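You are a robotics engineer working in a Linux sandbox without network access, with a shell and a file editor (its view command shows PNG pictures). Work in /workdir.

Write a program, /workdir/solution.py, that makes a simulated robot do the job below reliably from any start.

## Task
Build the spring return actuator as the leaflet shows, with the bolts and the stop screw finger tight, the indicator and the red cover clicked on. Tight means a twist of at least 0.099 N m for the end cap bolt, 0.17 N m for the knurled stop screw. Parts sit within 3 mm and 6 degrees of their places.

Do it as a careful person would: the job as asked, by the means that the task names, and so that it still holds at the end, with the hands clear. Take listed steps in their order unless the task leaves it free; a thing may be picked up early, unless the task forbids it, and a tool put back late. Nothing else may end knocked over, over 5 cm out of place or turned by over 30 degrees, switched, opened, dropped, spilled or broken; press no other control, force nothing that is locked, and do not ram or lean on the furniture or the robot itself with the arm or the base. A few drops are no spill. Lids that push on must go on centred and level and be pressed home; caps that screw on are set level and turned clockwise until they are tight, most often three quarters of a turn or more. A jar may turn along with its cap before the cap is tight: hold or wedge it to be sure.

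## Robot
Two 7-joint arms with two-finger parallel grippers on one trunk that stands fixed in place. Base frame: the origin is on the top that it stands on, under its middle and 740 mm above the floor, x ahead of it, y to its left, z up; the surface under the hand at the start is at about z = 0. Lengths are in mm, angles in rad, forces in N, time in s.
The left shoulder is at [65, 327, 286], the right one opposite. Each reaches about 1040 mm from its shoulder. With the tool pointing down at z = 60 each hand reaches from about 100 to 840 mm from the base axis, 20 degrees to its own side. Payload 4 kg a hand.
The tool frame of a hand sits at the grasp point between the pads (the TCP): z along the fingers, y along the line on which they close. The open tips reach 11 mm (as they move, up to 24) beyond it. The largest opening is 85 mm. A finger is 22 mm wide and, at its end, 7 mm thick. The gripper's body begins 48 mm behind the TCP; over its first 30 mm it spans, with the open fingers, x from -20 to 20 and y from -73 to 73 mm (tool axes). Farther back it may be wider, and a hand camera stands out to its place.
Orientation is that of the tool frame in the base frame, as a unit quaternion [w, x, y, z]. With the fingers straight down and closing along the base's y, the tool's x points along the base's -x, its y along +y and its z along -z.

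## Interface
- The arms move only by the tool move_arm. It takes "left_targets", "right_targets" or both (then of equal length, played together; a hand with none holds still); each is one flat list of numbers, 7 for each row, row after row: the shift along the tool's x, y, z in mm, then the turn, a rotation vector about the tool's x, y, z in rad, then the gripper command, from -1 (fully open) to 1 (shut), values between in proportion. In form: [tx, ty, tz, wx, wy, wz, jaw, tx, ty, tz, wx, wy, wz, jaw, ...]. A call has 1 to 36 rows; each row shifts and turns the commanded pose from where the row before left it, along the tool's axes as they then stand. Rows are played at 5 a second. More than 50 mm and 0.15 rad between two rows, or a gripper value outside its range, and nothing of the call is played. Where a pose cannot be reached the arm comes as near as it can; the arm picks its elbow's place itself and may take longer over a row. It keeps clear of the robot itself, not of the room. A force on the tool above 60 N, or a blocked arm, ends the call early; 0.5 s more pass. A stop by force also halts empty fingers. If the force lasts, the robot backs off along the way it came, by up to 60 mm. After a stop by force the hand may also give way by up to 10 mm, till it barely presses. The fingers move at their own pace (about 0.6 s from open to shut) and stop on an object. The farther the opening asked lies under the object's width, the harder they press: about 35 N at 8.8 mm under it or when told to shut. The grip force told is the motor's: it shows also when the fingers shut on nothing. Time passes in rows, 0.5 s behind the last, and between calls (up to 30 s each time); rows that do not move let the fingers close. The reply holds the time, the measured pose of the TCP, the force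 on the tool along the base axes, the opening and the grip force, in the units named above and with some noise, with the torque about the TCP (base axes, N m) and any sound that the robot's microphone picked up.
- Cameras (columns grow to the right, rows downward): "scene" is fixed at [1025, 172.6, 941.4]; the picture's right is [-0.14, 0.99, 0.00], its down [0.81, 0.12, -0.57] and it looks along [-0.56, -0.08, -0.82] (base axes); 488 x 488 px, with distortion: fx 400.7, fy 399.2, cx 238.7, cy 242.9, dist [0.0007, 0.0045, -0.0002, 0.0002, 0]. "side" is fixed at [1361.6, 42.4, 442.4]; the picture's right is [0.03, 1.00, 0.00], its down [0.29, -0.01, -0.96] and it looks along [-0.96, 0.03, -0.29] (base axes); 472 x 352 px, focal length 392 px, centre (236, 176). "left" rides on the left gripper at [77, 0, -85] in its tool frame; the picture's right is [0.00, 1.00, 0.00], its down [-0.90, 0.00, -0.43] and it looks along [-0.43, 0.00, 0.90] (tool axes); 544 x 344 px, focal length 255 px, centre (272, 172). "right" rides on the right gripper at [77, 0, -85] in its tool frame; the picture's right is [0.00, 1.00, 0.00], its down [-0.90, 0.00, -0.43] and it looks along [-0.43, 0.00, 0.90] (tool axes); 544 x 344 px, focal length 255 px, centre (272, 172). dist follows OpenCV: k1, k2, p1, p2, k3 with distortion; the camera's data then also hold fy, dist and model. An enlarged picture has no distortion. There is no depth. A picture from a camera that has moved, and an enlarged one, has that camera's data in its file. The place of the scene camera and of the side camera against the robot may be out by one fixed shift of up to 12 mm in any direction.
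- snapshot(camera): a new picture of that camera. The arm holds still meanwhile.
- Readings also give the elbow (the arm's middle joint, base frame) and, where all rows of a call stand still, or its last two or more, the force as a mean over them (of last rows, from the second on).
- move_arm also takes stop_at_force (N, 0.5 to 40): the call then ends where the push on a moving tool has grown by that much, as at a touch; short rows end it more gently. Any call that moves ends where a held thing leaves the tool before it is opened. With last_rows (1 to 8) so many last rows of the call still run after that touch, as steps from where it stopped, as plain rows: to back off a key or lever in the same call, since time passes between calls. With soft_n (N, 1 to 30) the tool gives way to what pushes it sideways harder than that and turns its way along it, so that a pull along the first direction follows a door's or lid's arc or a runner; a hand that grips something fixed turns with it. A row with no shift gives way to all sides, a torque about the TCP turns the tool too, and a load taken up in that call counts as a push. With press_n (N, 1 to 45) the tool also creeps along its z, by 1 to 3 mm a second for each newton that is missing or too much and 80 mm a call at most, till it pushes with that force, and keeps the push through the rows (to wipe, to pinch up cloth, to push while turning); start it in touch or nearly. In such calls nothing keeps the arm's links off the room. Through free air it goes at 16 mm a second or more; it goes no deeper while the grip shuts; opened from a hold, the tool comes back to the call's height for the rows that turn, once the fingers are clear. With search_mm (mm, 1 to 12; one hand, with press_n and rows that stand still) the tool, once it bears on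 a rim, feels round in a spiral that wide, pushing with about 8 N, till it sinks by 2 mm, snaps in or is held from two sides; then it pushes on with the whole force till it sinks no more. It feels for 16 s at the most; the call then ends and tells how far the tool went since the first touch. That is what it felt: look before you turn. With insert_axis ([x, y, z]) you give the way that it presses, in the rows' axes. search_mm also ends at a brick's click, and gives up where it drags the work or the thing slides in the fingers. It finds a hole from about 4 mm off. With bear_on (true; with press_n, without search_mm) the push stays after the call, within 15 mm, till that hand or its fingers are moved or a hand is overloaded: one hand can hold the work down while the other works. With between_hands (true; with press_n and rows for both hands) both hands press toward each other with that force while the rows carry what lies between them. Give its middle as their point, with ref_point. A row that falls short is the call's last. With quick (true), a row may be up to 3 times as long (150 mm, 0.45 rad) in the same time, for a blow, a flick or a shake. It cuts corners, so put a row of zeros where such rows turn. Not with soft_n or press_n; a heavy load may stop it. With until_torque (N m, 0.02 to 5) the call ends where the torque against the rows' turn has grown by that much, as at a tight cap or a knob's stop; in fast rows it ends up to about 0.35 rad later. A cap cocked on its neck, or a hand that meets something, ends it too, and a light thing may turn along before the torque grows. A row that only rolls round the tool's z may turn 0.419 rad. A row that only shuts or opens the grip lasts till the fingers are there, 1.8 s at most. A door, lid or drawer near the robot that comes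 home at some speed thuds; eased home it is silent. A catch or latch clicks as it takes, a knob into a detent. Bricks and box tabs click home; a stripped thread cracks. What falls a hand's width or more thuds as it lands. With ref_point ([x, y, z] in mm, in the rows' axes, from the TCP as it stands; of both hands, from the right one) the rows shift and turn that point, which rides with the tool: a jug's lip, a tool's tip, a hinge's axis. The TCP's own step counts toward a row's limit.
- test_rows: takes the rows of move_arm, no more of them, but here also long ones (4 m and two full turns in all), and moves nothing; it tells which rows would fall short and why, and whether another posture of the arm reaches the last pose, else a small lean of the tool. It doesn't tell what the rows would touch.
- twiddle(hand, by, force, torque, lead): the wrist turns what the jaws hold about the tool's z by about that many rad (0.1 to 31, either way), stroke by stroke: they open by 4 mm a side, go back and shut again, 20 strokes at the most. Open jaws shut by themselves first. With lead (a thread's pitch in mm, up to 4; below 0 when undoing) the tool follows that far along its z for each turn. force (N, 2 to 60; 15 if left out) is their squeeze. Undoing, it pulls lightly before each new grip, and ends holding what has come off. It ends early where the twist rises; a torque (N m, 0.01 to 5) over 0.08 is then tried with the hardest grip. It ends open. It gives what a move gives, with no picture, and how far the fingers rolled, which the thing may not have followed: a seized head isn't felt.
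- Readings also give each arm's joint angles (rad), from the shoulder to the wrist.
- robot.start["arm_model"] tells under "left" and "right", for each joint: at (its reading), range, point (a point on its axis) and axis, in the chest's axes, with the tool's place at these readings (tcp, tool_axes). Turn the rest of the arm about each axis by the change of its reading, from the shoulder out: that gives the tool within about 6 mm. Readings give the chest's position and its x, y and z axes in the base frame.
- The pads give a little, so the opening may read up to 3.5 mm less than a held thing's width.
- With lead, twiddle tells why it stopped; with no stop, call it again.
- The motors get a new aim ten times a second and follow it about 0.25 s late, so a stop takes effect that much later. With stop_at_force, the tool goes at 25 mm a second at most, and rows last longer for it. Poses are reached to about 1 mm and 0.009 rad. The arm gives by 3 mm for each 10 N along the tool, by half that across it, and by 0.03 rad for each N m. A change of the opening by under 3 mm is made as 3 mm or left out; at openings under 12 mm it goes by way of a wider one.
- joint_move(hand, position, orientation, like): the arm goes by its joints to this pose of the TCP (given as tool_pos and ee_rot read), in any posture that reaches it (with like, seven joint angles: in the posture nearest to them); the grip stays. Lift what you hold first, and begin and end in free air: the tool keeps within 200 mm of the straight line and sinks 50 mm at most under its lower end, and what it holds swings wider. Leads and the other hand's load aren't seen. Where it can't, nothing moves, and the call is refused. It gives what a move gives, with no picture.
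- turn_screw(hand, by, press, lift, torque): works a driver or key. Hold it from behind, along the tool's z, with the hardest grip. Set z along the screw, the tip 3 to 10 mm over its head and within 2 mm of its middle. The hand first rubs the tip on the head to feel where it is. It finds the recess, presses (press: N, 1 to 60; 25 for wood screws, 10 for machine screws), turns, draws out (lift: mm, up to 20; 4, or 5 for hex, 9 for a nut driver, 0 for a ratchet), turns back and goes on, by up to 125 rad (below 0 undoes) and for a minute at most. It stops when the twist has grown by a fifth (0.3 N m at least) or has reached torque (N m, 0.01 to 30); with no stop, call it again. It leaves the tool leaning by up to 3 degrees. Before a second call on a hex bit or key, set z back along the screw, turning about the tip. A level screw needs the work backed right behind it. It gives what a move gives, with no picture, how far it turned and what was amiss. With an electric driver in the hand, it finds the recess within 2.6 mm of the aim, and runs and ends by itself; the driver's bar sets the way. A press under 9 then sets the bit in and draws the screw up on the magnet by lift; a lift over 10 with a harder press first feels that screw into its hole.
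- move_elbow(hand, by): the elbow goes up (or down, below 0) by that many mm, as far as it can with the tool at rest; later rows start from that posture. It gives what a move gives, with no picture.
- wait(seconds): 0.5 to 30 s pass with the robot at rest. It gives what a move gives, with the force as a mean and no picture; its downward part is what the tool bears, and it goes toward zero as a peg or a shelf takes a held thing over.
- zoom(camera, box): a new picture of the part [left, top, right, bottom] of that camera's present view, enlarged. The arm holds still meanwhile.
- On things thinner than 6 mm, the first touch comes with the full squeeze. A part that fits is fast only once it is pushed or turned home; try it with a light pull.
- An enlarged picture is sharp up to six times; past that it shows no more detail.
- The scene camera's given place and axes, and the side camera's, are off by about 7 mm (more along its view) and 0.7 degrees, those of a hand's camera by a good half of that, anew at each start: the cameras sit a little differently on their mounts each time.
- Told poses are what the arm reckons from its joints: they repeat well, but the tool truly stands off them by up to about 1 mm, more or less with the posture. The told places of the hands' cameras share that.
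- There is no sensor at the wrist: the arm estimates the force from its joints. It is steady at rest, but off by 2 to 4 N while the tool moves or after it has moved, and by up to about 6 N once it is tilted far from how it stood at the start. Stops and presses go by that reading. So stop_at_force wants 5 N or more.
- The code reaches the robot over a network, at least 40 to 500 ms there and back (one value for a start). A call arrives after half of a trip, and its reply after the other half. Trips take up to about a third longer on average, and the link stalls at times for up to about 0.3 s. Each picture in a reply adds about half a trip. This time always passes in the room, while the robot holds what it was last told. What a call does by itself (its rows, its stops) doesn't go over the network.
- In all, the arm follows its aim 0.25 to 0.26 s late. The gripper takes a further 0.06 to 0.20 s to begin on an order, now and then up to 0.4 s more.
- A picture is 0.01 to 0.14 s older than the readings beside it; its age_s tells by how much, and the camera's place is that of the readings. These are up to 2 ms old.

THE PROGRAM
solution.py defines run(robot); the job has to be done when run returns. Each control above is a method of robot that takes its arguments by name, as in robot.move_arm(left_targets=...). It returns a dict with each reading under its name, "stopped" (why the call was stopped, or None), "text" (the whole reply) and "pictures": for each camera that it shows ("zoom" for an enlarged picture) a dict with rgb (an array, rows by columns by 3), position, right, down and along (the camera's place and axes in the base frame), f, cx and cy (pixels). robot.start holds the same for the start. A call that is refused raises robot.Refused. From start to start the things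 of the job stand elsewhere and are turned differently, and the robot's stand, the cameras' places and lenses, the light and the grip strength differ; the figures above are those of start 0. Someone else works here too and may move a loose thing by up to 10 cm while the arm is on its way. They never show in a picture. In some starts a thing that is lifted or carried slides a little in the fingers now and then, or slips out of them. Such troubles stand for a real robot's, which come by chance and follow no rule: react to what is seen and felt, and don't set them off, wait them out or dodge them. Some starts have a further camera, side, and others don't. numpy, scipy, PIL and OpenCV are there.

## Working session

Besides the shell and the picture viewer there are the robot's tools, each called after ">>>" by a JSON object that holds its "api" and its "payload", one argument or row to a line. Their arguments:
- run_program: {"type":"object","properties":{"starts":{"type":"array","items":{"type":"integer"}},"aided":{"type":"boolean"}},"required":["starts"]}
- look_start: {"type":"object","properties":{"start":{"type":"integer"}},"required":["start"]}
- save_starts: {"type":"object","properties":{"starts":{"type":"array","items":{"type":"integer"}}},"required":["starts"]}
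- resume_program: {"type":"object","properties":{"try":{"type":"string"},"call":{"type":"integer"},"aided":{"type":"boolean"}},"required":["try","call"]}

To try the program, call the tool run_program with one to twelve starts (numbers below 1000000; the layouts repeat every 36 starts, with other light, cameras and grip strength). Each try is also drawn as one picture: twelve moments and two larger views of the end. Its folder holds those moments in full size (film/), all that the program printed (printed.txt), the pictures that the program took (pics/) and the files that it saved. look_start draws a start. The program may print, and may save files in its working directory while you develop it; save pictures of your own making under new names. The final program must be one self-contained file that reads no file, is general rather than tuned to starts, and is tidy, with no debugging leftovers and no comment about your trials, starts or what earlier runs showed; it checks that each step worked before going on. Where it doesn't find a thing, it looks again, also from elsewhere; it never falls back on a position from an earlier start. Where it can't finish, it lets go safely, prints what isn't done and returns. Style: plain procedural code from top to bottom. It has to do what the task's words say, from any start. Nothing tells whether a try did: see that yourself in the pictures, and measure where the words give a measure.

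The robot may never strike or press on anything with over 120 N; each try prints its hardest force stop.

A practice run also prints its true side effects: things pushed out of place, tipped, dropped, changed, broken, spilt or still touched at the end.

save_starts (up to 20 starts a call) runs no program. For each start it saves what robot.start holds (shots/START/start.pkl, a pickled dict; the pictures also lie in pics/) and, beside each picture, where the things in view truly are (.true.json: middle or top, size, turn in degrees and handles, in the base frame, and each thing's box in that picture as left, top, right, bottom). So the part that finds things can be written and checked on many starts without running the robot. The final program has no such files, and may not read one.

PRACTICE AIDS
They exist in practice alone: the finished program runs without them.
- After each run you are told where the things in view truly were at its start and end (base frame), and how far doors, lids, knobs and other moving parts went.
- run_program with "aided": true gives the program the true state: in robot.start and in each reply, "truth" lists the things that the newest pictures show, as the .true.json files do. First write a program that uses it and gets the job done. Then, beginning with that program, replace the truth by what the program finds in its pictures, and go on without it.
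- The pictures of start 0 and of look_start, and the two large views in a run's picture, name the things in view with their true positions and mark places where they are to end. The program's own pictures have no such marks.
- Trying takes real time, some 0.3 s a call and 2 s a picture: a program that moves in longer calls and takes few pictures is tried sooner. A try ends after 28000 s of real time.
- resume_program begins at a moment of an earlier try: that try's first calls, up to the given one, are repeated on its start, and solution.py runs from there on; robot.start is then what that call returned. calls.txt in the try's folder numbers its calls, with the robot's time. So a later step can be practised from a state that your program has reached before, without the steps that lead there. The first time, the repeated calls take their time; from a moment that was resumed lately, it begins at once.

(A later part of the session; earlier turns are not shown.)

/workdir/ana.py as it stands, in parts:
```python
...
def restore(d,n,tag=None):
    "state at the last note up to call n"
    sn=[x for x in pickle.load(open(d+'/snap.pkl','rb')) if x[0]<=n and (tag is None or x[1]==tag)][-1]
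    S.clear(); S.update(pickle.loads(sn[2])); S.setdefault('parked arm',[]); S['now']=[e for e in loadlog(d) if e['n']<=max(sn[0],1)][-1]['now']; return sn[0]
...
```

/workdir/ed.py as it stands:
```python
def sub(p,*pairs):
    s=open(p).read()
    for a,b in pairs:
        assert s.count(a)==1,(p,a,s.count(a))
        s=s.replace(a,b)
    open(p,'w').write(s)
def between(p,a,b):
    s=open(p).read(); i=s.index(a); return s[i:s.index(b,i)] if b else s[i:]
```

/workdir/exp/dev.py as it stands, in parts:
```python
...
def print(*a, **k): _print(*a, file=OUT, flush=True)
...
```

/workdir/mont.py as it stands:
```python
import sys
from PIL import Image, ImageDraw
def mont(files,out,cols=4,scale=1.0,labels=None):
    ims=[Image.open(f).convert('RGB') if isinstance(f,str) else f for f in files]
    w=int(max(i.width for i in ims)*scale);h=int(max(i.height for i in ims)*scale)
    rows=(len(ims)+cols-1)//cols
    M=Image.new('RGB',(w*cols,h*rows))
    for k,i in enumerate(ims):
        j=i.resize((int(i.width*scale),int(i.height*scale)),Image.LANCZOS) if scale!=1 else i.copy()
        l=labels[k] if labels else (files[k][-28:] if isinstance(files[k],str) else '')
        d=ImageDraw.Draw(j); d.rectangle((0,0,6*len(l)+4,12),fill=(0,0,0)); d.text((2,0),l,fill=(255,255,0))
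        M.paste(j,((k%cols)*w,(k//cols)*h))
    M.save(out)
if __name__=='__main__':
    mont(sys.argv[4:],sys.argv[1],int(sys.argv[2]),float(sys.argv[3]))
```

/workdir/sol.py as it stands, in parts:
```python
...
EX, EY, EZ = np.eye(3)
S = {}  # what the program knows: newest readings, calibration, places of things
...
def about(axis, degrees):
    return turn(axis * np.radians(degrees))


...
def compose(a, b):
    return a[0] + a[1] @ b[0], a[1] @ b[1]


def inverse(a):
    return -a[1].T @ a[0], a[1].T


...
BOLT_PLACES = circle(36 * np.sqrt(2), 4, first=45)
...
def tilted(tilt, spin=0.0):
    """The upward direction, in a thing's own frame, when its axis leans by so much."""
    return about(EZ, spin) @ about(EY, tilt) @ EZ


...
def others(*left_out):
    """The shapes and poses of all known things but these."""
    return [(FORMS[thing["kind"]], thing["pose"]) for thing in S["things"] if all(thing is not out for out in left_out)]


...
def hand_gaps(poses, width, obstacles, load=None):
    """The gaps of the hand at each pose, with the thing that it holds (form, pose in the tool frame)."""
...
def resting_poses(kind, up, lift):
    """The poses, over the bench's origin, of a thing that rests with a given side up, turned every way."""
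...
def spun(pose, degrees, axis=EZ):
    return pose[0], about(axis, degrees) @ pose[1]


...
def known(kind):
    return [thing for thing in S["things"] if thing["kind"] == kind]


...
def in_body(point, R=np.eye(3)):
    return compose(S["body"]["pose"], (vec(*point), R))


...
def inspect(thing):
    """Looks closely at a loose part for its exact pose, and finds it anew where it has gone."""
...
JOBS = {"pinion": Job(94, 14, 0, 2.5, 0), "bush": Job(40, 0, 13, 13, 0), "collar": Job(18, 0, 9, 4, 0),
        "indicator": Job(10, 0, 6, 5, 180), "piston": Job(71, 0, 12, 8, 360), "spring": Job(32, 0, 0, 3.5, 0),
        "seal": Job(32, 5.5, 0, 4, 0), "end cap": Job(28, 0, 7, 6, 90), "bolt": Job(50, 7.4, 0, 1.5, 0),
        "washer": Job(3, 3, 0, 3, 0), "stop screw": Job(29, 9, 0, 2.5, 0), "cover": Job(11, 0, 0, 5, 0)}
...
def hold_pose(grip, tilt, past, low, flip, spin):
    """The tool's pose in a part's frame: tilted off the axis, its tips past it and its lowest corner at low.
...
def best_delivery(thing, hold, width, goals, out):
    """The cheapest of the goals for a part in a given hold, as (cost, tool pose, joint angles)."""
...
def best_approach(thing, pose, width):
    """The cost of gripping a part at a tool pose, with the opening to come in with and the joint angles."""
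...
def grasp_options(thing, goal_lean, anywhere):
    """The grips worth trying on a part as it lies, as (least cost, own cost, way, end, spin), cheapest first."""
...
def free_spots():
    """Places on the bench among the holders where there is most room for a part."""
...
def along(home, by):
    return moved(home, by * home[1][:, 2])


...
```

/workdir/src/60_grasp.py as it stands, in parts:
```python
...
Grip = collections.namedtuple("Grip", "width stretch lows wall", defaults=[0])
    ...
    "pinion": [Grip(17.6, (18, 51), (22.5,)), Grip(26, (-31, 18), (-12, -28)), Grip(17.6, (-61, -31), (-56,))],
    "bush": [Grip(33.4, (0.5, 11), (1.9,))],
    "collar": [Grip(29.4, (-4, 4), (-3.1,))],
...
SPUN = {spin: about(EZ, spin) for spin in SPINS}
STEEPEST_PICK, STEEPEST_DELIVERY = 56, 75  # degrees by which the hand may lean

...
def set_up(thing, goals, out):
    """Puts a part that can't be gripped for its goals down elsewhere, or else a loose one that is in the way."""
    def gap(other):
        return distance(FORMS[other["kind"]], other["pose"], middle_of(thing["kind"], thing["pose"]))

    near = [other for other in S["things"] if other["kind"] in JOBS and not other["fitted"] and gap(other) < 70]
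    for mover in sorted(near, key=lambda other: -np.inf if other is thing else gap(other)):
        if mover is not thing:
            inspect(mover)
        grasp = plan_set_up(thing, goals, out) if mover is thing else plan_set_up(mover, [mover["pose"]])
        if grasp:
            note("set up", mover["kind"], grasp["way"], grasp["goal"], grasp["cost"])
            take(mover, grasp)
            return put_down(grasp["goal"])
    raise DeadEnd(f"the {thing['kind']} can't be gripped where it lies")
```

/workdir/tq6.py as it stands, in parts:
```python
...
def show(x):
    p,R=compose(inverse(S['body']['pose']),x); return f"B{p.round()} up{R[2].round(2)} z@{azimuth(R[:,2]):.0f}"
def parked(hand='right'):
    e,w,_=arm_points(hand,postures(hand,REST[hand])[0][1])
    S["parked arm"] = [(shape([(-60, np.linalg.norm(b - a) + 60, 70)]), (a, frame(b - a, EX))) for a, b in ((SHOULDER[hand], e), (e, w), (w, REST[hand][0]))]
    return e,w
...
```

```bash
cd /workdir; cat src/70_steps.py; cat tq6.py; cat exp/notw.py exp/dev.py mk.sh
```

```text
# ---------------------------------------------------------------- the assembly

SIDEWAYS, UPRIGHT = frame(-EY, EX), np.eye(3)
HOMES = {"pinion": ((0, -15, SHAFT_HEIGHT), SIDEWAYS), "bush": ((0, -47.5, SHAFT_HEIGHT), SIDEWAYS),
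         "collar": ((0, -62.3, 99.5), SIDEWAYS), "indicator": ((0, -74, 99.3), SIDEWAYS),
         "piston": ((0, 0, 150), UPRIGHT), "seal": ((0, 0, 152.3), UPRIGHT), "end cap": ((0, 0, 154), UPRIGHT),
         "washer": ((0, 0, 205.7), UPRIGHT), "stop screw": ((0, 0, 207.2), UPRIGHT),
         "cover": ((0, 0, 209.2), UPRIGHT)}
SPRING_HEIGHT = 163.0
THREADS = {"bolt": (1.25, 0.18), "stop screw": (1.5, 0.3)}  # pitch (mm), and the twist they are taken to (N m)
CLICKING = ("indicator", "cover")
ASKEW = {"indicator": 2.5, "end cap": 0.8}  # degrees of turn about the axis that are set right
GENTLE, FIRM = 18, 48  # N; a hand that points down can push sideways only gently
# Parts that the finger tips push home: on the end at this z, with this opening, and how hard at first.
PUSHED = {"pinion": (61, 0, GENTLE), "bush": (11, 23, FIRM), "collar": (4, 18, GENTLE), "indicator": (8, 0, FIRM),
          "piston": (16, 0, 35), "seal": (2.3, 78, 30), "end cap": (52, 18, 40), "cover": (15, 0, FIRM)}
# The other parts drop into their holes, and may then stand out of their places by so many mm.
DROPPED = {"spring": 3.0, "bolt": 7.9, "washer": 2.5, "stop screw": 11.0}


def along(home, by):
    return moved(home, by * home[1][:, 2])


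def way_out(pose, home):
    """How far a part at this pose still stands out of its place."""
    return (pose[0] - home[0]) @ home[1][:, 2]


def clicked():
    """Whether the part in work has been heard to snap on, and not to come off again."""
    return S["heard"].rfind("snap") > S["heard"].rfind("pop")


def press(hand, goal, axis, newtons, idle):
    """Pushes against an axis towards a pose, step by step, up to a force over the idle reading; then eases off."""
    def give():
        return (tool(hand)[0] - S["aim"][hand][0]) @ axis

    for _ in range(14):
        lacking = newtons - (force(hand) - idle) @ axis
        if lacking < 2 or give() > newtons / 1.3 or (tool(hand)[0] - goal[0]) @ axis < -5:
            break
        if line(hand, moved(S["aim"][hand], -axis * min(0.5 + lacking / 2.5, 7)), step=3)["stopped"]:
            break
    note("press", hand, round((force(hand) - idle) @ axis), round(give(), 1), round((tool(hand)[0] - goal[0]) @ axis, 1), S["heard"])
    line(hand, moved(S["aim"][hand], axis * max(give() - 1, 0)), step=8)


def insert(home):
    """Brings the held part into its place, as far as the fingers can follow, and lets go."""
    thing, axis = S["held"], home[1][:, 2]
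    job = JOBS[thing["kind"]]

    def carrying(out):
        return compose(along(home, out), inverse(thing["in_hand"]))

    def left():
        return way_out(held_pose(), home) - job.short

    for attempt in range(3):
        travel(HAND, carrying(job.entry + 20))
        check_hold()
        idle = force(HAND)
        checked(line(HAND, carrying(job.entry + 7)))
        line(HAND, carrying(job.short - (0 if thing["kind"] in ("pinion", "seal") else 3)), step=4, stop_at_force=9)
        note("guarded", thing["kind"], round(left(), 1), S["now"]["stopped"])
        if holding() and 0.5 < left() < job.guided:
            press(HAND, carrying(0), axis, GENTLE, idle)
        if holding() and left() > job.engaged and not clicked():
            play(HAND, [[0] * 6] * 8, press_n=12, search_mm=3 + attempt,
                 insert_axis=(S["aim"][HAND][1].T @ -axis).tolist())
            note("searched", round(left(), 1), S["heard"], S["now"]["stopped"])
        if not holding() or left() < job.engaged or clicked():
            return let_go()
        line(HAND, moved(S["aim"][HAND], axis * (job.entry + 15 - left() - job.short)), step=10)
    raise Trouble(f"the {thing['kind']} did not go in")


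def measure(thing, home):
    """Looks at a part in the assembly; gives its pose in the frame of its place, or None if it is out of line."""
    kind, (*across, axis) = thing["kind"], home[1].T
    expected, more = way_out(thing["pose"], home), close_pictures(thing)
    spins = range(0, 60, 10) if kind == "bolt" else range(-12, 13, 3) if JOBS[kind].key else (0,)
    poses = [along(spun(home, spin, axis), out) for out in np.arange(-2, JOBS[kind].entry + 4, 1.5) for spin in spins
             if abs(out - expected) < 14]
    free = freedom([2 * axis, *across], [*across, 3 * axis][:2 + bool(KINDS[kind][2])])
    pics = []
    for _ in range(2):
        pics += itertools.islice(more, 2)
        rough = scan(FORMS[kind], poses or [home], pics, across, 2.4, blockers_near(home, thing))
        starts = [home, along(home, JOBS[kind].short), *(pose for _, pose in rough[:5])]
        score, pose = max((refit(thing, start, pics, free, 1.5) for start in starts),
                          key=lambda entry: entry[0] - 0.03 * np.linalg.norm(np.cross(entry[1][0] - home[0], axis)))
        off = compose(inverse(home), pose)
        note("measured", kind, off[0], np.degrees(rotvec(off[1])), round(score, 2))
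        if score > 0.3 and np.hypot(*off[0][:2]) < 3 and angle_between(off[1][:, 2], EZ) < 10:
            thing["pose"], thing["score"] = pose, score
            return off
    return None


def pushing_pose(hand, thing, home):
    """The best pose in which a hand's finger tips touch the end of a part that is in its place; or None.

    The fingers stand on other spots than in the push before, where they can.
    """
    (end, width, _), axis, best = PUSHED[thing["kind"]], home[1][:, 2], (np.inf, None)
    for tilt, flip, spin in itertools.product((0, 15, 25, 70), (0, 180), SPINS):
        R = home[1] @ about(EZ, spin) @ about(EY, tilt) @ frame(-EZ, heading(flip))
        edge = 11 * np.sign(R[:, 0] @ axis) * R[:, 0] * (tilt > 0)
        pose = along(home, end)[0] + edge - R[:, 2] * tip_reach(width), R
        if angle_between(R[:, 2], -EZ) < (25 if hand == HAND else 91):
            cost = (tilt / 14) ** 2 + stance([pose, moved(pose, 45 * axis)], hand)[0]
            cost += 2 * abs(R[:, 1] @ thing.get("pushed across", np.zeros(3)))
            if cost < best[0]:
                cost += crowding([moved(pose, 3 * axis), moved(pose, 45 * axis)], width, others(thing))
                best = min(best, (cost, pose), key=lambda entry: entry[0])
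    return best[1]


def push_with(hand, thing, home, newtons):
    """Pushes on the end of a part with the finger tips; gives how far out it then felt, or None if out of reach."""
    axis, pose = home[1][:, 2], pushing_pose(hand, thing, home)
    if pose is None:
        return None
    clear = moved(pose, (way_out(thing["pose"], home) + 30) * axis)
    set_jaws(hand, PUSHED[thing["kind"]][1])
    travel(hand, clear)
    idle = force(hand)
    line(hand, moved(pose, -3 * axis), step=4, stop_at_force=10)
    press(hand, pose, axis, newtons, idle)
    felt = (tool(hand)[0] - pose[0]) @ axis
    thing["pose"] = along(thing["pose"], max(felt, 0) - way_out(thing["pose"], home))
    thing["pushed across"] = pose[1][:, 1]
    note("pushed", thing["kind"], round(felt, 1), pose)
    if line(hand, clear, step=10)["stopped"]:
        checked(line(hand, clear, step=10))
    return felt


def push_home(thing, home, newtons):
    """Pushes a part home: firmly from the side with the helping hand, else with the one that brought it."""
    if abs(home[1][2, 2]) < 0.5 and newtons > GENTLE:
        park(HAND)
        felt = push_with(HELPER, thing, home, newtons)
        park(HELPER)
        if felt is not None:
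            return felt
    felt = push_with(HAND, thing, home, newtons)
    if felt is None:
        raise DeadEnd(f"the {thing['kind']} can't be reached to push it home")
    return felt


def turn_home(thing, home, degrees):
    """Takes hold of a part in the assembly as it was brought there, and turns it about its axis."""
    hold, width = inverse(thing["in_hand"]), thing["grip"].width + 10
    come_down(thing, hold, width)
    set_jaws(HAND, 0)
    thing["pose"] = spun(thing["pose"], degrees, home[1][:, 2])
    line(HAND, compose(thing["pose"], hold), compose(thing["pose"], hold))
    set_jaws(HAND, width)
    line(HAND, backed(S["aim"][HAND], 45), step=15)


def seat(thing, home):
    """Checks that a part that was let go is in its place, and sets it right if need be; False if it isn't there."""
    kind, felt, turns = thing["kind"], None, 0
    for _ in range(9):
        off = measure(thing, home)
        if off is None or kind in DROPPED:
            return off is not None and off[0][2] < DROPPED[kind]
        askew = azimuth(off[1][:, 0])
        if abs(askew) > ASKEW.get(kind, 180) and turns < 3:
            turn_home(thing, home, -askew)
            turns += 1
        elif felt is None:
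            felt = push_home(thing, home, PUSHED[kind][2])
        elif clicked() if kind in CLICKING else felt + off[0][2] < 3.2:
            return True
        else:
            felt = push_home(thing, home, FIRM)
    raise DeadEnd(f"the {kind} does not go home")


def next_loose(kind):
    """The loose part of a kind to take next: awkward ones first, while there is most room for the hand."""
    loose = [thing for thing in known(kind) if not thing["fitted"]]
    if not loose:
        return search(kind)
    return min(loose, key=lambda thing: abs(thing["pose"][1][2, 2]) * 1000
               + min(distance(*post, thing["pose"][0]) for post in POSTS))


def make_safe():
    """After a step has gone wrong: draws the hands back and puts down what is still held."""
    thing = S["held"]
    if S["parked"] == HAND:
        line(HELPER, backed(S["aim"][HELPER], 30), step=15)
        park(HELPER)
    if holding():
        set_jaws(HAND, 0)
    if holding():
        put_down(thing["pose"])
    elif thing:
        thing["pose"], S["held"] = (held_pose()[0] * (1, 1, 0) + (S["bench"] + 15) * EZ, held_pose()[1]), None
    line(HAND, backed(S["aim"][HAND], 30), step=15)


def recover(trouble):
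    """Gets ready for another try after a trouble, unless that is of no use."""
    if isinstance(trouble, DeadEnd):
        raise trouble
    print(f"Trying again: {trouble}.")
    try:
        make_safe()
    except (Trouble, S["robot"].Refused):
        make_safe()


def fetch(thing, home):
    """Takes a loose part and puts it into a place; gives the place as it is turned to take the part, or None."""
    job = JOBS[thing["kind"]]
    goals = [along(spun(home, spin, home[1][:, 2]), job.short) for spin in range(0, 360, job.key or 15)]
    inspect(thing)
    grasp = plan_grasp(thing, goals, home[1][:, 2], {}, {})
    note("grasp", thing["kind"], grasp and (grasp["way"], round(grasp["cost"], 1), grasp["opening"]))
    if grasp is None:
        set_up(thing, goals, home[1][:, 2])
        return None
    take(thing, grasp)
    S["heard"], place = "", along(grasp["goal"], -job.short)
    insert(place)
    return place


def assemble(kind, home):
    """Fits a part of a kind at a place; gives the part."""
    thing, place = next_loose(kind), None
    for _ in range(10):
        try:
            place = place or fetch(thing, home)
            if place and seat(thing, place):
                thing["fitted"], thing["home"], S["bumped"] = True, place, []
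                return thing
            place = None
        except (Trouble, S["robot"].Refused) as trouble:
            recover(trouble)
    raise DeadEnd(f"the {kind} could not be fitted")


def turning_hold(thing):
    """The handiest grip from straight above on the head of a bolt or screw, leaving the wrist room to roll."""
    def awkwardness(hold):
        pose = compose(thing["pose"], hold)
        return (min((cost + abs(joints[6] + 1.25) for cost, joints in postures(HAND, pose)), default=np.inf)
                + crowding([pose], thing["grip"].width + 12, others(thing)))

    thing["pose"] = thing["pose"][0], frame(EZ, thing["pose"][1][:, 0])
    return min((hold_pose(thing["grip"], 0, 0, 4.5, 0, spin) for spin in range(30, 390, 60)), key=awkwardness)


def screw_down(thing):
    """Turns a bolt or screw that stands in its hole with the fingers; tells whether the twist rose as asked."""
    kind, home = thing["kind"], thing["home"]
    pitch, torque = THREADS[kind]
    hold = turning_hold(thing)
    come_down(thing, hold, thing["grip"].width + 12)
    set_jaws(HAND, 0)
    line(HAND, moved(S["aim"][HAND], -3 * EZ), step=3, stop_at_force=6)
    for _ in range(6):
        stopped = call("twiddle", hand=HAND, by=31, force=15, torque=torque, lead=pitch)["stopped"] or ""
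        above = tool(HAND)[0][2] - compose(home, hold)[0][2]
        note("twiddled", round(above, 1), S["now"].get("fingers rolled"), stopped)
        if stopped or above < -4:
            break
    S["aim"][HAND], S["jaw"][HAND] = tool(HAND), 1 - 2 * opening(HAND) / 85
    thing["pose"] = along(home, max(0, above))
    line(HAND, backed(S["aim"][HAND], 45), step=15)
    return "torque" in stopped


def tighten(thing):
    """Screws a bolt or screw down until it is both tight and seen to be in its place."""
    for _ in range(4):
        try:
            tight = screw_down(thing)
            off = measure(thing, thing["home"])
            if tight and off is not None and off[0][2] < 1.5:
                return
        except (Trouble, S["robot"].Refused) as trouble:
            recover(trouble)
            measure(thing, thing["home"])
    raise DeadEnd(f"the {thing['kind']} did not come tight")


def fit_springs():
    pockets = in_body((0, 0, SPRING_HEIGHT))[0], frame(EZ, known("piston")[0]["pose"][1][:, 0])
    for k in (0, 2, 4, 1, 3, 5):
        assemble("spring", compose(pockets, (POCKETS[k], UPRIGHT)))


def fit_bolts():
    holes = in_body((0, 0, CAP_TOP))[0], frame(EZ, known("end cap")[0]["pose"][1][:, 0])
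    bolts = [assemble("bolt", compose(holes, (BOLT_PLACES[k], UPRIGHT))) for k in (0, 2, 1, 3)]
    for bolt in bolts:
        tighten(bolt)


STEPS = ("pinion", "bush", "collar", "indicator", "piston", "springs", "seal", "end cap", "bolts", "washer",
         "stop screw", "cover")


def do_step(step):
    if step == "springs":
        fit_springs()
    elif step == "bolts":
        fit_bolts()
    elif step == "stop screw":
        tighten(assemble(step, in_body(*HOMES[step])))
    else:
        assemble(step, in_body(*HOMES[step]))


def run(robot):
    begin(robot)
    to_do = list(STEPS)
    try:
        survey()
        while to_do:
            do_step(to_do[0])
            del to_do[0]
    except (Trouble, robot.Refused) as trouble:
        print(f"Stopped: {trouble}.")
    try:
        if to_do:
            make_safe()
        park(HAND)
    except (Trouble, robot.Refused) as trouble:
        print(f"The hand could not be parked: {trouble}.")
    print("Not done: " + ", ".join(to_do) + "." if to_do else "The actuator is built.")
from ana import *
import sol,sys,time
def show(x):
    p,R=compose(inverse(S['body']['pose']),x); return f"B{p.round()} up{R[2].round(2)} z@{azimuth(R[:,2]):.0f}"
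def parked(hand='right'):
    e,w,_=arm_points(hand,postures(hand,REST[hand])[0][1])
    S["parked arm"] = [(shape([(-60, np.linalg.norm(b - a) + 60, 70)]), (a, frame(b - a, EX))) for a, b in ((SHOULDER[hand], e), (e, w), (w, REST[hand][0]))]
    return e,w
def chain(th,home):
    job=JOBS[th['kind']]; goals=[along(spun(home,sp,home[1][:,2]),job.short) for sp in range(0,360,job.key or 15)]
    print(th['kind'],show(th['pose']))
    for _ in range(5):
        t=time.time(); g=plan_grasp(th,goals,home[1][:,2],{},{})
        if g: print('   direct',g['way'],round(g['cost'],1),f'{time.time()-t:.0f}s'); return
        def take(m,g): print('   set up',m['kind'],g['way'],round(g['cost'],1),show(g['goal']),f'{time.time()-t:.0f}s'); m['pose']=g['goal']
        sol.take=take; sol.put_down=sol.inspect=lambda *a:None
        try: set_up(th,goals,home[1][:,2])
        except Trouble as e: print('   ',e,f'{time.time()-t:.0f}s'); return
if __name__=='__main__':
  for d,n,kind in (('020_start4',46,'piston'),('020_start11',545,'bolt'),('020_start11',903,'cover'),('020_start2',327,'indicator'),('020_start1',234,'bush'),('019_start9',10**9,'spring'),('019_start3',718,'stop screw')):
    restore('/workdir/runs/'+d,n,'inspected'); parked()
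    th=min([t for t in known(kind) if not t['fitted']],key=lambda t:t['pose'][0][2])
    chain(th,in_body(*HOMES[kind]) if kind in HOMES else in_body(BOLT_PLACES[2]+190*EZ) if kind=='bolt' else in_body((25,0,163)))
  print(parked(),postures('right',REST['right'])[0])
def tighten(thing): pass

# ================= dev only
import pickle, time, sys, traceback
np.set_printoptions(precision=2, suppress=True, linewidth=250)
_call = call
_print = print
OUT = open('notes.txt', 'w')
def print(*a, **k): _print(*a, file=OUT, flush=True)
LOG = []
SNAP = []
def call(name, **a):
    r = _call(name, **a)
    n = S['ncall'] = S.get('ncall', 0) + 1
    LOG.append(dict(n=n, name=name, args=a, text=r.get('text'), stopped=r.get('stopped'), truth=r.get('truth'),
                    held=S['held'] and (S['held']['kind'], S['held'].get('in_hand')),
                    now={k: v for k, v in S['now'].items() if k not in ('arm_model', 'text', 'truth')}))
    t = [l for l in r['text'].split('\n') if l.startswith('heard')]
    if t or (r['stopped'] and 'as much as was asked' not in r['stopped'] and 'it sank' not in r['stopped'] and name != 'twiddle'):
        print(f'   !! [{n}]', name, t, r['stopped'])
    return r
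def dump():
    pickle.dump(LOG, open('log.pkl', 'wb')); pickle.dump(SNAP, open('snap.pkl', 'wb'))
def state():
    return pickle.dumps({k: v for k, v in S.items() if k not in ('robot', 'now')})
def show(x):
    if isinstance(x, tuple) and len(x) == 2 and getattr(x[1], 'shape', 0) == (3, 3):
        p, R = compose(inverse(S['body']['pose']), x)
        return f"B{p} T{angle_between(R[:,2],EZ):.1f} z@{azimuth(R[:,2]):.0f} x@{azimuth(R[:,0]):.1f}"
    if isinstance(x, float): return f'{x:.2f}'
    if isinstance(x, str) and len(x) > 60: return x[:10] + '..' + x[30:60]
    return str(x)
def note(*a):
    if not a[0]: return
    SNAP.append((S.get('ncall', 0), a[0], state()))
    print(f"[{S.get('ncall',0)} t={S['now']['clock']:.0f}]", *map(show, a))
_survey = survey
def survey():
    _survey()
    print('body', S['body']['pose'][0], azimuth(S['body']['pose'][1][:, 0]), S['camera_error'], 'gain', S['gain'])
    print('; '.join(f"{t['kind']} {np.round(compose(inverse(S['body']['pose']), t['pose'])[0]).astype(int).tolist()}" for t in S['things']))
    note('surveyed', 'missing', [k for k in KINDS if missing(k)])
_run = run
def run(robot):
    t0 = time.time()
    try: _run(robot)
    except Exception: print(traceback.format_exc()); _print('CRASH')
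    finally:
        print('real', round(time.time() - t0), 'cpu', round(time.process_time())); dump(); _print(open('notes.txt').read().splitlines()[-2][:150])
#!/bin/bash
# mk.sh exp/file.py : dev build ; mk.sh : final build (note() lines dropped)
cd /workdir
if [ -z "$1" ]; then cat src/*.py | grep -v '^ *note(' > solution.py; else cat src/*.py exp/dev.py "$@" > solution.py; fi
(cat src/*.py; echo "def note(*a): pass") > sol.py
python3 -c "import ast;ast.parse(open('solution.py').read())"
```

```bash
cd /workdir; cat ana.py; cat > tq7.py <<'EOF'
from tq6 import *
import collections
restore('/workdir/runs/020_start11',545,'inspected'); parked()
kind='bolt'
th=min([t for t in known(kind) if not t['fitted']],key=lambda t:t['pose'][0][2])
home=in_body(BOLT_PLACES[2]+190*EZ)
job=JOBS[kind]; goals=[along(spun(home,sp,home[1][:,2]),job.short) for sp in range(0,360,job.key or 15)]
print(show(th['pose']), th['pose'][0][2]-S['bench'])
print([ (compose(inverse(S['body']['pose']),(s,np.eye(3)))[0].round()) for s in free_spots()])
place,R=resting_poses(kind,tilted(87),0)[0]
for spot in free_spots()[:1]:
  for yaw in (0,90,180,270):
    th['pose']=(spot+place,about(EZ,yaw)@R)
    opts=grasp_options(th,0,False)
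    print(show(th['pose']),len(opts),th['pose'][0][2]-S['bench'])
    for least,cost,way,end,spin in opts[:14]:
        hold=hold_pose(*way,spin)
        pose=compose((th['pose'][0],end),hold)
        print('  ',round(least,1),round(cost,1),way[1:],spin,'gap',hand_gaps([pose],13,others(th)).min().round(1),'appr',round(best_approach(th,pose,13)[0],1),'deliv',round(best_delivery(th,hold_pose(*way,0),13,goals,EZ)[0],1))
EOF
OMP_NUM_THREADS=1 python3 tq7.py
```

```text
import pickle,json,glob,os,numpy as np,cv2
from PIL import Image
import sol
from sol import *
np.set_printoptions(precision=2, suppress=True, linewidth=200)
def rundir(n,start=None): return sorted(glob.glob(f'/workdir/runs/{n:03d}_*'))[0] if isinstance(n,int) else n
def loadlog(n): return pickle.load(open(rundir(n)+'/log.pkl','rb'))
def zooms(n): return sorted(glob.glob(rundir(n)+'/pics/*_zoom.png'),key=lambda f:int(os.path.basename(f).split('_')[0]))
def loadpic(f):
    p={k:(np.array(v) if isinstance(v,list) else v) for k,v in json.load(open(f[:-4]+'.json')).items()}
    p['rgb']=np.array(Image.open(f).convert('RGB')); return p
def toolof(e,h='left'):
    w,x,y,z=e['now'][h+'_ee_rot']; return vec(*e['now'][h+'_tool_pos']),Rotation.from_quat([x,y,z,w]).as_matrix()
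def picsof(n):
    L=[e for e in loadlog(n) if e['name']=='zoom']; Z=zooms(n); Z=Z[len(Z)-len(L):]
    return list(zip(L,Z))
def draw(pic,items,k=2,crop=None,color=(0,255,0),blockers=()):
    im=cv2.resize(np.clip(pic['rgb'],0,255).astype(np.uint8),None,fx=k,fy=k,interpolation=cv2.INTER_CUBIC)
    for form,pose in items:
        p,t=outline(form,pose,pic,blockers)
        if len(p)==0: continue
        uv=(project(pic,p@pose[1].T+pose[0])+0.5)*k-0.5
        for u,v in uv: cv2.circle(im,(int(round(u*16)),int(round(v*16))),12,color,-1,cv2.LINE_AA,4)
    if crop: im=im[crop[1]*k:crop[3]*k,crop[0]*k:crop[2]*k]
    return Image.fromarray(im)
def ortho(pic,pose,lo,hi,ppm,z=0,grid=5):
    "rectified view of plane z in the frame pose, with ticks"
    xs=np.arange(lo[0],hi[0],1/ppm); ys=np.arange(hi[1],lo[1],-1/ppm)
    P=np.dstack([*np.meshgrid(xs,ys),np.full((len(ys),len(xs)),z)])
    im=np.clip(sample(pic['rgb'],project(pic,P@pose[1].T+pose[0])),0,255).astype(np.uint8).copy()
    for x in np.arange(np.ceil(lo[0]/grid)*grid,hi[0],grid):
        u=int(round((x-lo[0])*ppm))
        for y in np.arange(np.ceil(lo[1]/grid)*grid,hi[1],grid):
            v=int(round((hi[1]-y)*ppm)); cv2.circle(im,(u,v),1,(255,0,255),-1)
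            if u<grid*ppm and y%(2*grid)==0: cv2.putText(im,f'{y:g}',(0,v),0,0.4,(0,255,0))
        if x%(2*grid)==0: cv2.putText(im,f'{x:g}',(u-8,im.shape[0]-3),0,0.4,(0,255,0))
    return Image.fromarray(im)
from mont import mont
def pic0(run,name):
    x=np.load('/workdir/cal0.npy'); return picture(loadpic(f'{rundir(run)}/pics/{name:03d}_zoom.png'),x[5:])
B0=(vec(364.87,201.35,0),about(EZ,45))
def inB(p,R=np.eye(3)): return compose(B0,(vec(*p),R))
def tri(pics,uvs):
    A=np.zeros((3,3)); b=np.zeros(3)
    for p,uv in zip(pics,uvs):
        d=unit(rays(p,uv)); M=np.eye(3)-np.outer(d,d); A+=M; b+=M@p['at']
    X=np.linalg.solve(A,b); return X
def toB(X): return (np.asarray(X)-B0[0])@B0[1]
def rzmap(pics,c,rs,zs,form=None,pose=None):
    a=np.linspace(0,2*np.pi,72,endpoint=False); out=np.zeros((len(zs),len(rs)))
    T=np.column_stack([-np.sin(a),np.cos(a),0*a])
    for i,z in enumerate(zs):
        X=np.stack([c[0]+rs[:,None]*np.cos(a),c[1]+rs[:,None]*np.sin(a),np.full((len(rs),72),z)],-1).reshape(-1,3)
        for p in pics:
            uv,n,_=traced(p,(np.zeros(3),np.eye(3)),X,np.tile(T,(len(rs),1)))
            out[i]+=np.maximum(agreement(p,uv,n,1),0).reshape(len(rs),72).mean(1)/len(pics)
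    mx=ndimage.maximum_filter(out,(9,5)); pk=sorted([(round(out[i,j],2),round(float(rs[j]),1),round(float(zs[i]),1)) for i,j in zip(*np.nonzero(out==mx))],reverse=True)
    return [tuple(map(float,p)) for p in pk[:10]]
def runpics(d,err=np.zeros(6),lo=0,hi=10**9):
    out={}
    for e,f in picsof(d):
        if lo<=e['n']<=hi: out[e['n']]=picture(loadpic(f),err,[(hand_form(round(e['now']['left_width'])),toolof(e))])
    return out
def restore(d,n,tag=None):
    "state at the last note up to call n"
    sn=[x for x in pickle.load(open(d+'/snap.pkl','rb')) if x[0]<=n and (tag is None or x[1]==tag)][-1]
    S.clear(); S.update(pickle.loads(sn[2])); S.setdefault('parked arm',[]); S['now']=[e for e in loadlog(d) if e['n']<=max(sn[0],1)][-1]['now']; return sn[0]
def fresh(f='v/a.png'):
    if os.path.exists(f): os.remove(f)
    return f
B[110.  15.   6.] up[ 1.   -0.    0.05] z@135 5.714989026684154
[array([-120.,    7.,   -0.]), array([ -91., -100.,   -0.]), array([  38., -127.,   -0.])]
B[-120.    7.    6.] up[1.   0.   0.05] z@-45 474 6.391229022429273
   3.7 0.5 (50, 8, -1.5, 0) 0 gap -41.4 appr inf deliv 2.1
   3.7 0.5 (50, 8, -1.5, 180) 0 gap -41.4 appr inf deliv 2.5
   3.7 0.6 (40, 5, -4.5, 0) 0 gap -39.7 appr inf deliv 1.5
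   3.7 0.6 (40, 5, -4.5, 180) 0 gap -39.7 appr inf deliv 1.8
   3.8 0.6 (50, 5, -4.5, 0) 0 gap -41.4 appr inf deliv 2.2
   3.8 0.6 (50, 5, -4.5, 180) 0 gap -41.4 appr inf deliv 2.6
   3.8 0.7 (40, 2.5, -8, 0) 0 gap -41.7 appr inf deliv 2.5
   3.8 0.7 (40, 2.5, -8, 180) 0 gap -41.7 appr inf deliv 2.9
   3.8 0.3 (60, 8, -1.5, 0) 0 gap -38.6 appr inf deliv 3.0
   3.8 0.3 (60, 8, -1.5, 180) 0 gap -38.6 appr inf deliv 3.4
   3.9 0.7 (50, 2.5, -8, 0) 0 gap -39.9 appr inf deliv 3.3
   3.9 0.7 (50, 2.5, -8, 180) 0 gap -39.9 appr inf deliv 3.7
   3.9 0.8 (40, 8, -1.5, 0) 0 gap -40.1 appr inf deliv 1.3
   3.9 0.8 (40, 8, -1.5, 180) 0 gap -40.1 appr inf deliv 1.7
B[-120.    7.    6.] up[1.   0.   0.05] z@45 474 6.391229022429273
   3.7 0.5 (50, 8, -1.5, 0) 0 gap -34.2 appr inf deliv 2.1
   3.7 0.5 (50, 8, -1.5, 180) 0 gap -34.2 appr inf deliv 2.5
   3.7 0.6 (40, 5, -4.5, 0) 0 gap -31.4 appr inf deliv 1.5
   3.7 0.6 (40, 5, -4.5, 180) 0 gap -31.4 appr inf deliv 1.8
   3.8 0.6 (50, 5, -4.5, 0) 0 gap -34.1 appr inf deliv 2.2
   3.8 0.6 (50, 5, -4.5, 180) 0 gap -34.1 appr inf deliv 2.6
   3.8 0.7 (40, 2.5, -8, 0) 0 gap -33.9 appr inf deliv 2.5
   3.8 0.7 (40, 2.5, -8, 180) 0 gap -33.9 appr inf deliv 2.9
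   3.8 0.3 (60, 8, -1.5, 0) 0 gap -34.5 appr inf deliv 3.0
   3.8 0.3 (60, 8, -1.5, 180) 0 gap -34.5 appr inf deliv 3.4
   3.9 0.7 (50, 2.5, -8, 0) 0 gap -34.4 appr inf deliv 3.3
   3.9 0.7 (50, 2.5, -8, 180) 0 gap -34.4 appr inf deliv 3.7
   3.9 0.8 (40, 8, -1.5, 0) 0 gap -33.7 appr inf deliv 1.3
   3.9 0.8 (40, 8, -1.5, 180) 0 gap -33.7 appr inf deliv 1.7
B[-120.    7.    6.] up[1.   0.   0.05] z@135 474 6.391229022429273
   3.7 0.5 (50, 8, -1.5, 0) 0 gap -12.3 appr inf deliv 2.1
   3.7 0.5 (50, 8, -1.5, 180) 0 gap -12.3 appr inf deliv 2.5
   3.7 0.6 (40, 5, -4.5, 0) 0 gap -12.1 appr inf deliv 1.5
   3.7 0.6 (40, 5, -4.5, 180) 0 gap -12.1 appr inf deliv 1.8
   3.8 0.6 (50, 5, -4.5, 0) 0 gap -12.1 appr inf deliv 2.2
   3.8 0.6 (50, 5, -4.5, 180) 0 gap -12.1 appr inf deliv 2.6
   3.8 0.7 (40, 2.5, -8, 0) 0 gap -11.4 appr inf deliv 2.5
   3.8 0.7 (40, 2.5, -8, 180) 0 gap -11.4 appr inf deliv 2.9
   3.8 0.3 (60, 8, -1.5, 0) 0 gap -11.4 appr inf deliv 3.0
   3.8 0.3 (60, 8, -1.5, 180) 0 gap -11.4 appr inf deliv 3.4
   3.9 0.7 (50, 2.5, -8, 0) 0 gap -11.4 appr inf deliv 3.3
   3.9 0.7 (50, 2.5, -8, 180) 0 gap -11.4 appr inf deliv 3.7
   3.9 0.8 (40, 8, -1.5, 0) 0 gap -12.1 appr inf deliv 1.3
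   3.9 0.8 (40, 8, -1.5, 180) 0 gap -12.1 appr inf deliv 1.7
B[-120.    7.    6.] up[1.   0.   0.05] z@-135 474 6.391229022429273
   3.7 0.5 (50, 8, -1.5, 0) 0 gap -12.3 appr inf deliv 2.1
   3.7 0.5 (50, 8, -1.5, 180) 0 gap -12.3 appr inf deliv 2.5
   3.7 0.6 (40, 5, -4.5, 0) 0 gap -12.2 appr inf deliv 1.5
   3.7 0.6 (40, 5, -4.5, 180) 0 gap -12.2 appr inf deliv 1.8
   3.8 0.6 (50, 5, -4.5, 0) 0 gap -10.8 appr inf deliv 2.2
   3.8 0.6 (50, 5, -4.5, 180) 0 gap -10.8 appr inf deliv 2.6
   3.8 0.7 (40, 2.5, -8, 0) 0 gap -12.4 appr inf deliv 2.5
   3.8 0.7 (40, 2.5, -8, 180) 0 gap -12.4 appr inf deliv 2.9
   3.8 0.3 (60, 8, -1.5, 0) 0 gap -12.4 appr inf deliv 3.0
   3.8 0.3 (60, 8, -1.5, 180) 0 gap -12.4 appr inf deliv 3.4
   3.9 0.7 (50, 2.5, -8, 0) 0 gap -12.3 appr inf deliv 3.3
   3.9 0.7 (50, 2.5, -8, 180) 0 gap -12.3 appr inf deliv 3.7
   3.9 0.8 (40, 8, -1.5, 0) 0 gap -11.9 appr inf deliv 1.3
   3.9 0.8 (40, 8, -1.5, 180) 0 gap -11.9 appr inf deliv 1.7
```

```bash
cd /workdir
python3 - <<'EOF'
from ed import sub
sub('src/60_grasp.py',
('"bush": [Grip(33.4, (0.5, 11), (1.9,))],','"bush": [Grip(33.4, (0.5, 11), (1.9,)), Grip(33.4, (0.5, 11), (-7,))],'),
('STEEPEST_PICK, STEEPEST_DELIVERY = 56, 75','STEEPEST_PICK, STEEPEST_DELIVERY = 56, 85'),
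('''    near = [other for other in S["things"] if other["kind"] in JOBS and not other["fitted"] and gap(other) < 70]
    for mover in sorted(near, key=lambda other: -np.inf if other is thing else gap(other)):
        if mover is not thing:
            inspect(mover)
''','''    near = [other for other in S["things"] if other["kind"] in JOBS and other is not thing
            and not other["fitted"] and "cleared away" not in other and gap(other) < 70]
    for mover in [thing, *sorted(near, key=gap)]:
        if mover is not thing:
            mover["cleared away"] = True
            inspect(mover)
'''))
EOF
cat > exp/nobolt.py <<'EOF'
_tighten = tighten
def tighten(thing):
    if thing['kind'] != 'bolt': _tighten(thing)
EOF
./mk.sh exp/nobolt.py; time OMP_NUM_THREADS=1 python3 tq6.py
```

```text
piston B[-399. -213.   36.] up[0.7  0.   0.71] z@-163
   direct (50, 5, 2, 0, 0, 16) 4.3 1s
bolt B[110.  15.   6.] up[ 1.   -0.    0.05] z@135
   set up bolt (90, 2.5, -25, 0, 0, 7.6) 2.0 B[  38. -127.    6.] up[1.   0.   0.05] z@135 28s
   direct (80, 2.5, -8, 0, 0, 13) 13.2 2s
cover B[  74. -118.   14.] up[-0.  0. -1.] z@139
   set up cover (130, 8, -6, 0, 345, 28) 9.4 B[ -30. -123.   14.] up[ 0.97 -0.26 -0.  ] z@105 4s
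   direct (80, 2.5, 1.5, 0, 345, 28) 13.1 1s
indicator B[ -17. -152.   19.] up[ 0.92 -0.38  0.  ] z@-78
   set up spring (0, 2.5, 8, 180, 15, 15.6) 1.4 B[  78. -129.   19.] up[0. 0. 1.] z@0 6s
   direct (90, 2.5, -7, 180, 315, 37.4) 4.7 2s
bush B[  -1. -108.   11.] up[ 0.  0. -1.] z@-103
   set up piston (50, 5, 2, 180, 0, 16) 1.5 B[ -84. -120.   38.] up[0.71 0.   0.71] z@-105 5s
   set up bush (130, 8, -7, 0, 30, 33.4) 8.0 B[  78. -129.   17.] up[ 0.87  0.5  -0.  ] z@165 6s
   direct (80, 5, 1.9, 180, 345, 33.4) 4.1 2s
spring B[-94. -92.   8.] up[ 1. -0. -0.] z@179
   set up spring (90, 2.5, -4, 180, 0, 15.6) 1.2 B[  76. -127.    8.] up[1. 0. 0.] z@-75 15s
   direct (60, 0, -4, 180, 0, 15.6) 7.0 3s
stop screw B[ 380. -235.   11.] up[ 1. -0.  0.] z@-95
   set up stop screw (110, 2.5, 0, 0, 0, 21.6) 1.7 B[-180.   12.   11.] up[1. 0. 0.] z@75 2s
   direct (80, 5, 0, 0, 0, 21.6) 7.8 1s
(array([  78.4 , -510.32,  665.36]), array([ 110. , -820. ,  709.5])) (np.float64(0.09705932814273732), array([-1.47,  0.45, -0.  ,  0.98, -0.  ,  1.71, -0.01]))
real	1m17.642s
user	1m16.635s
sys	0m0.243s
```

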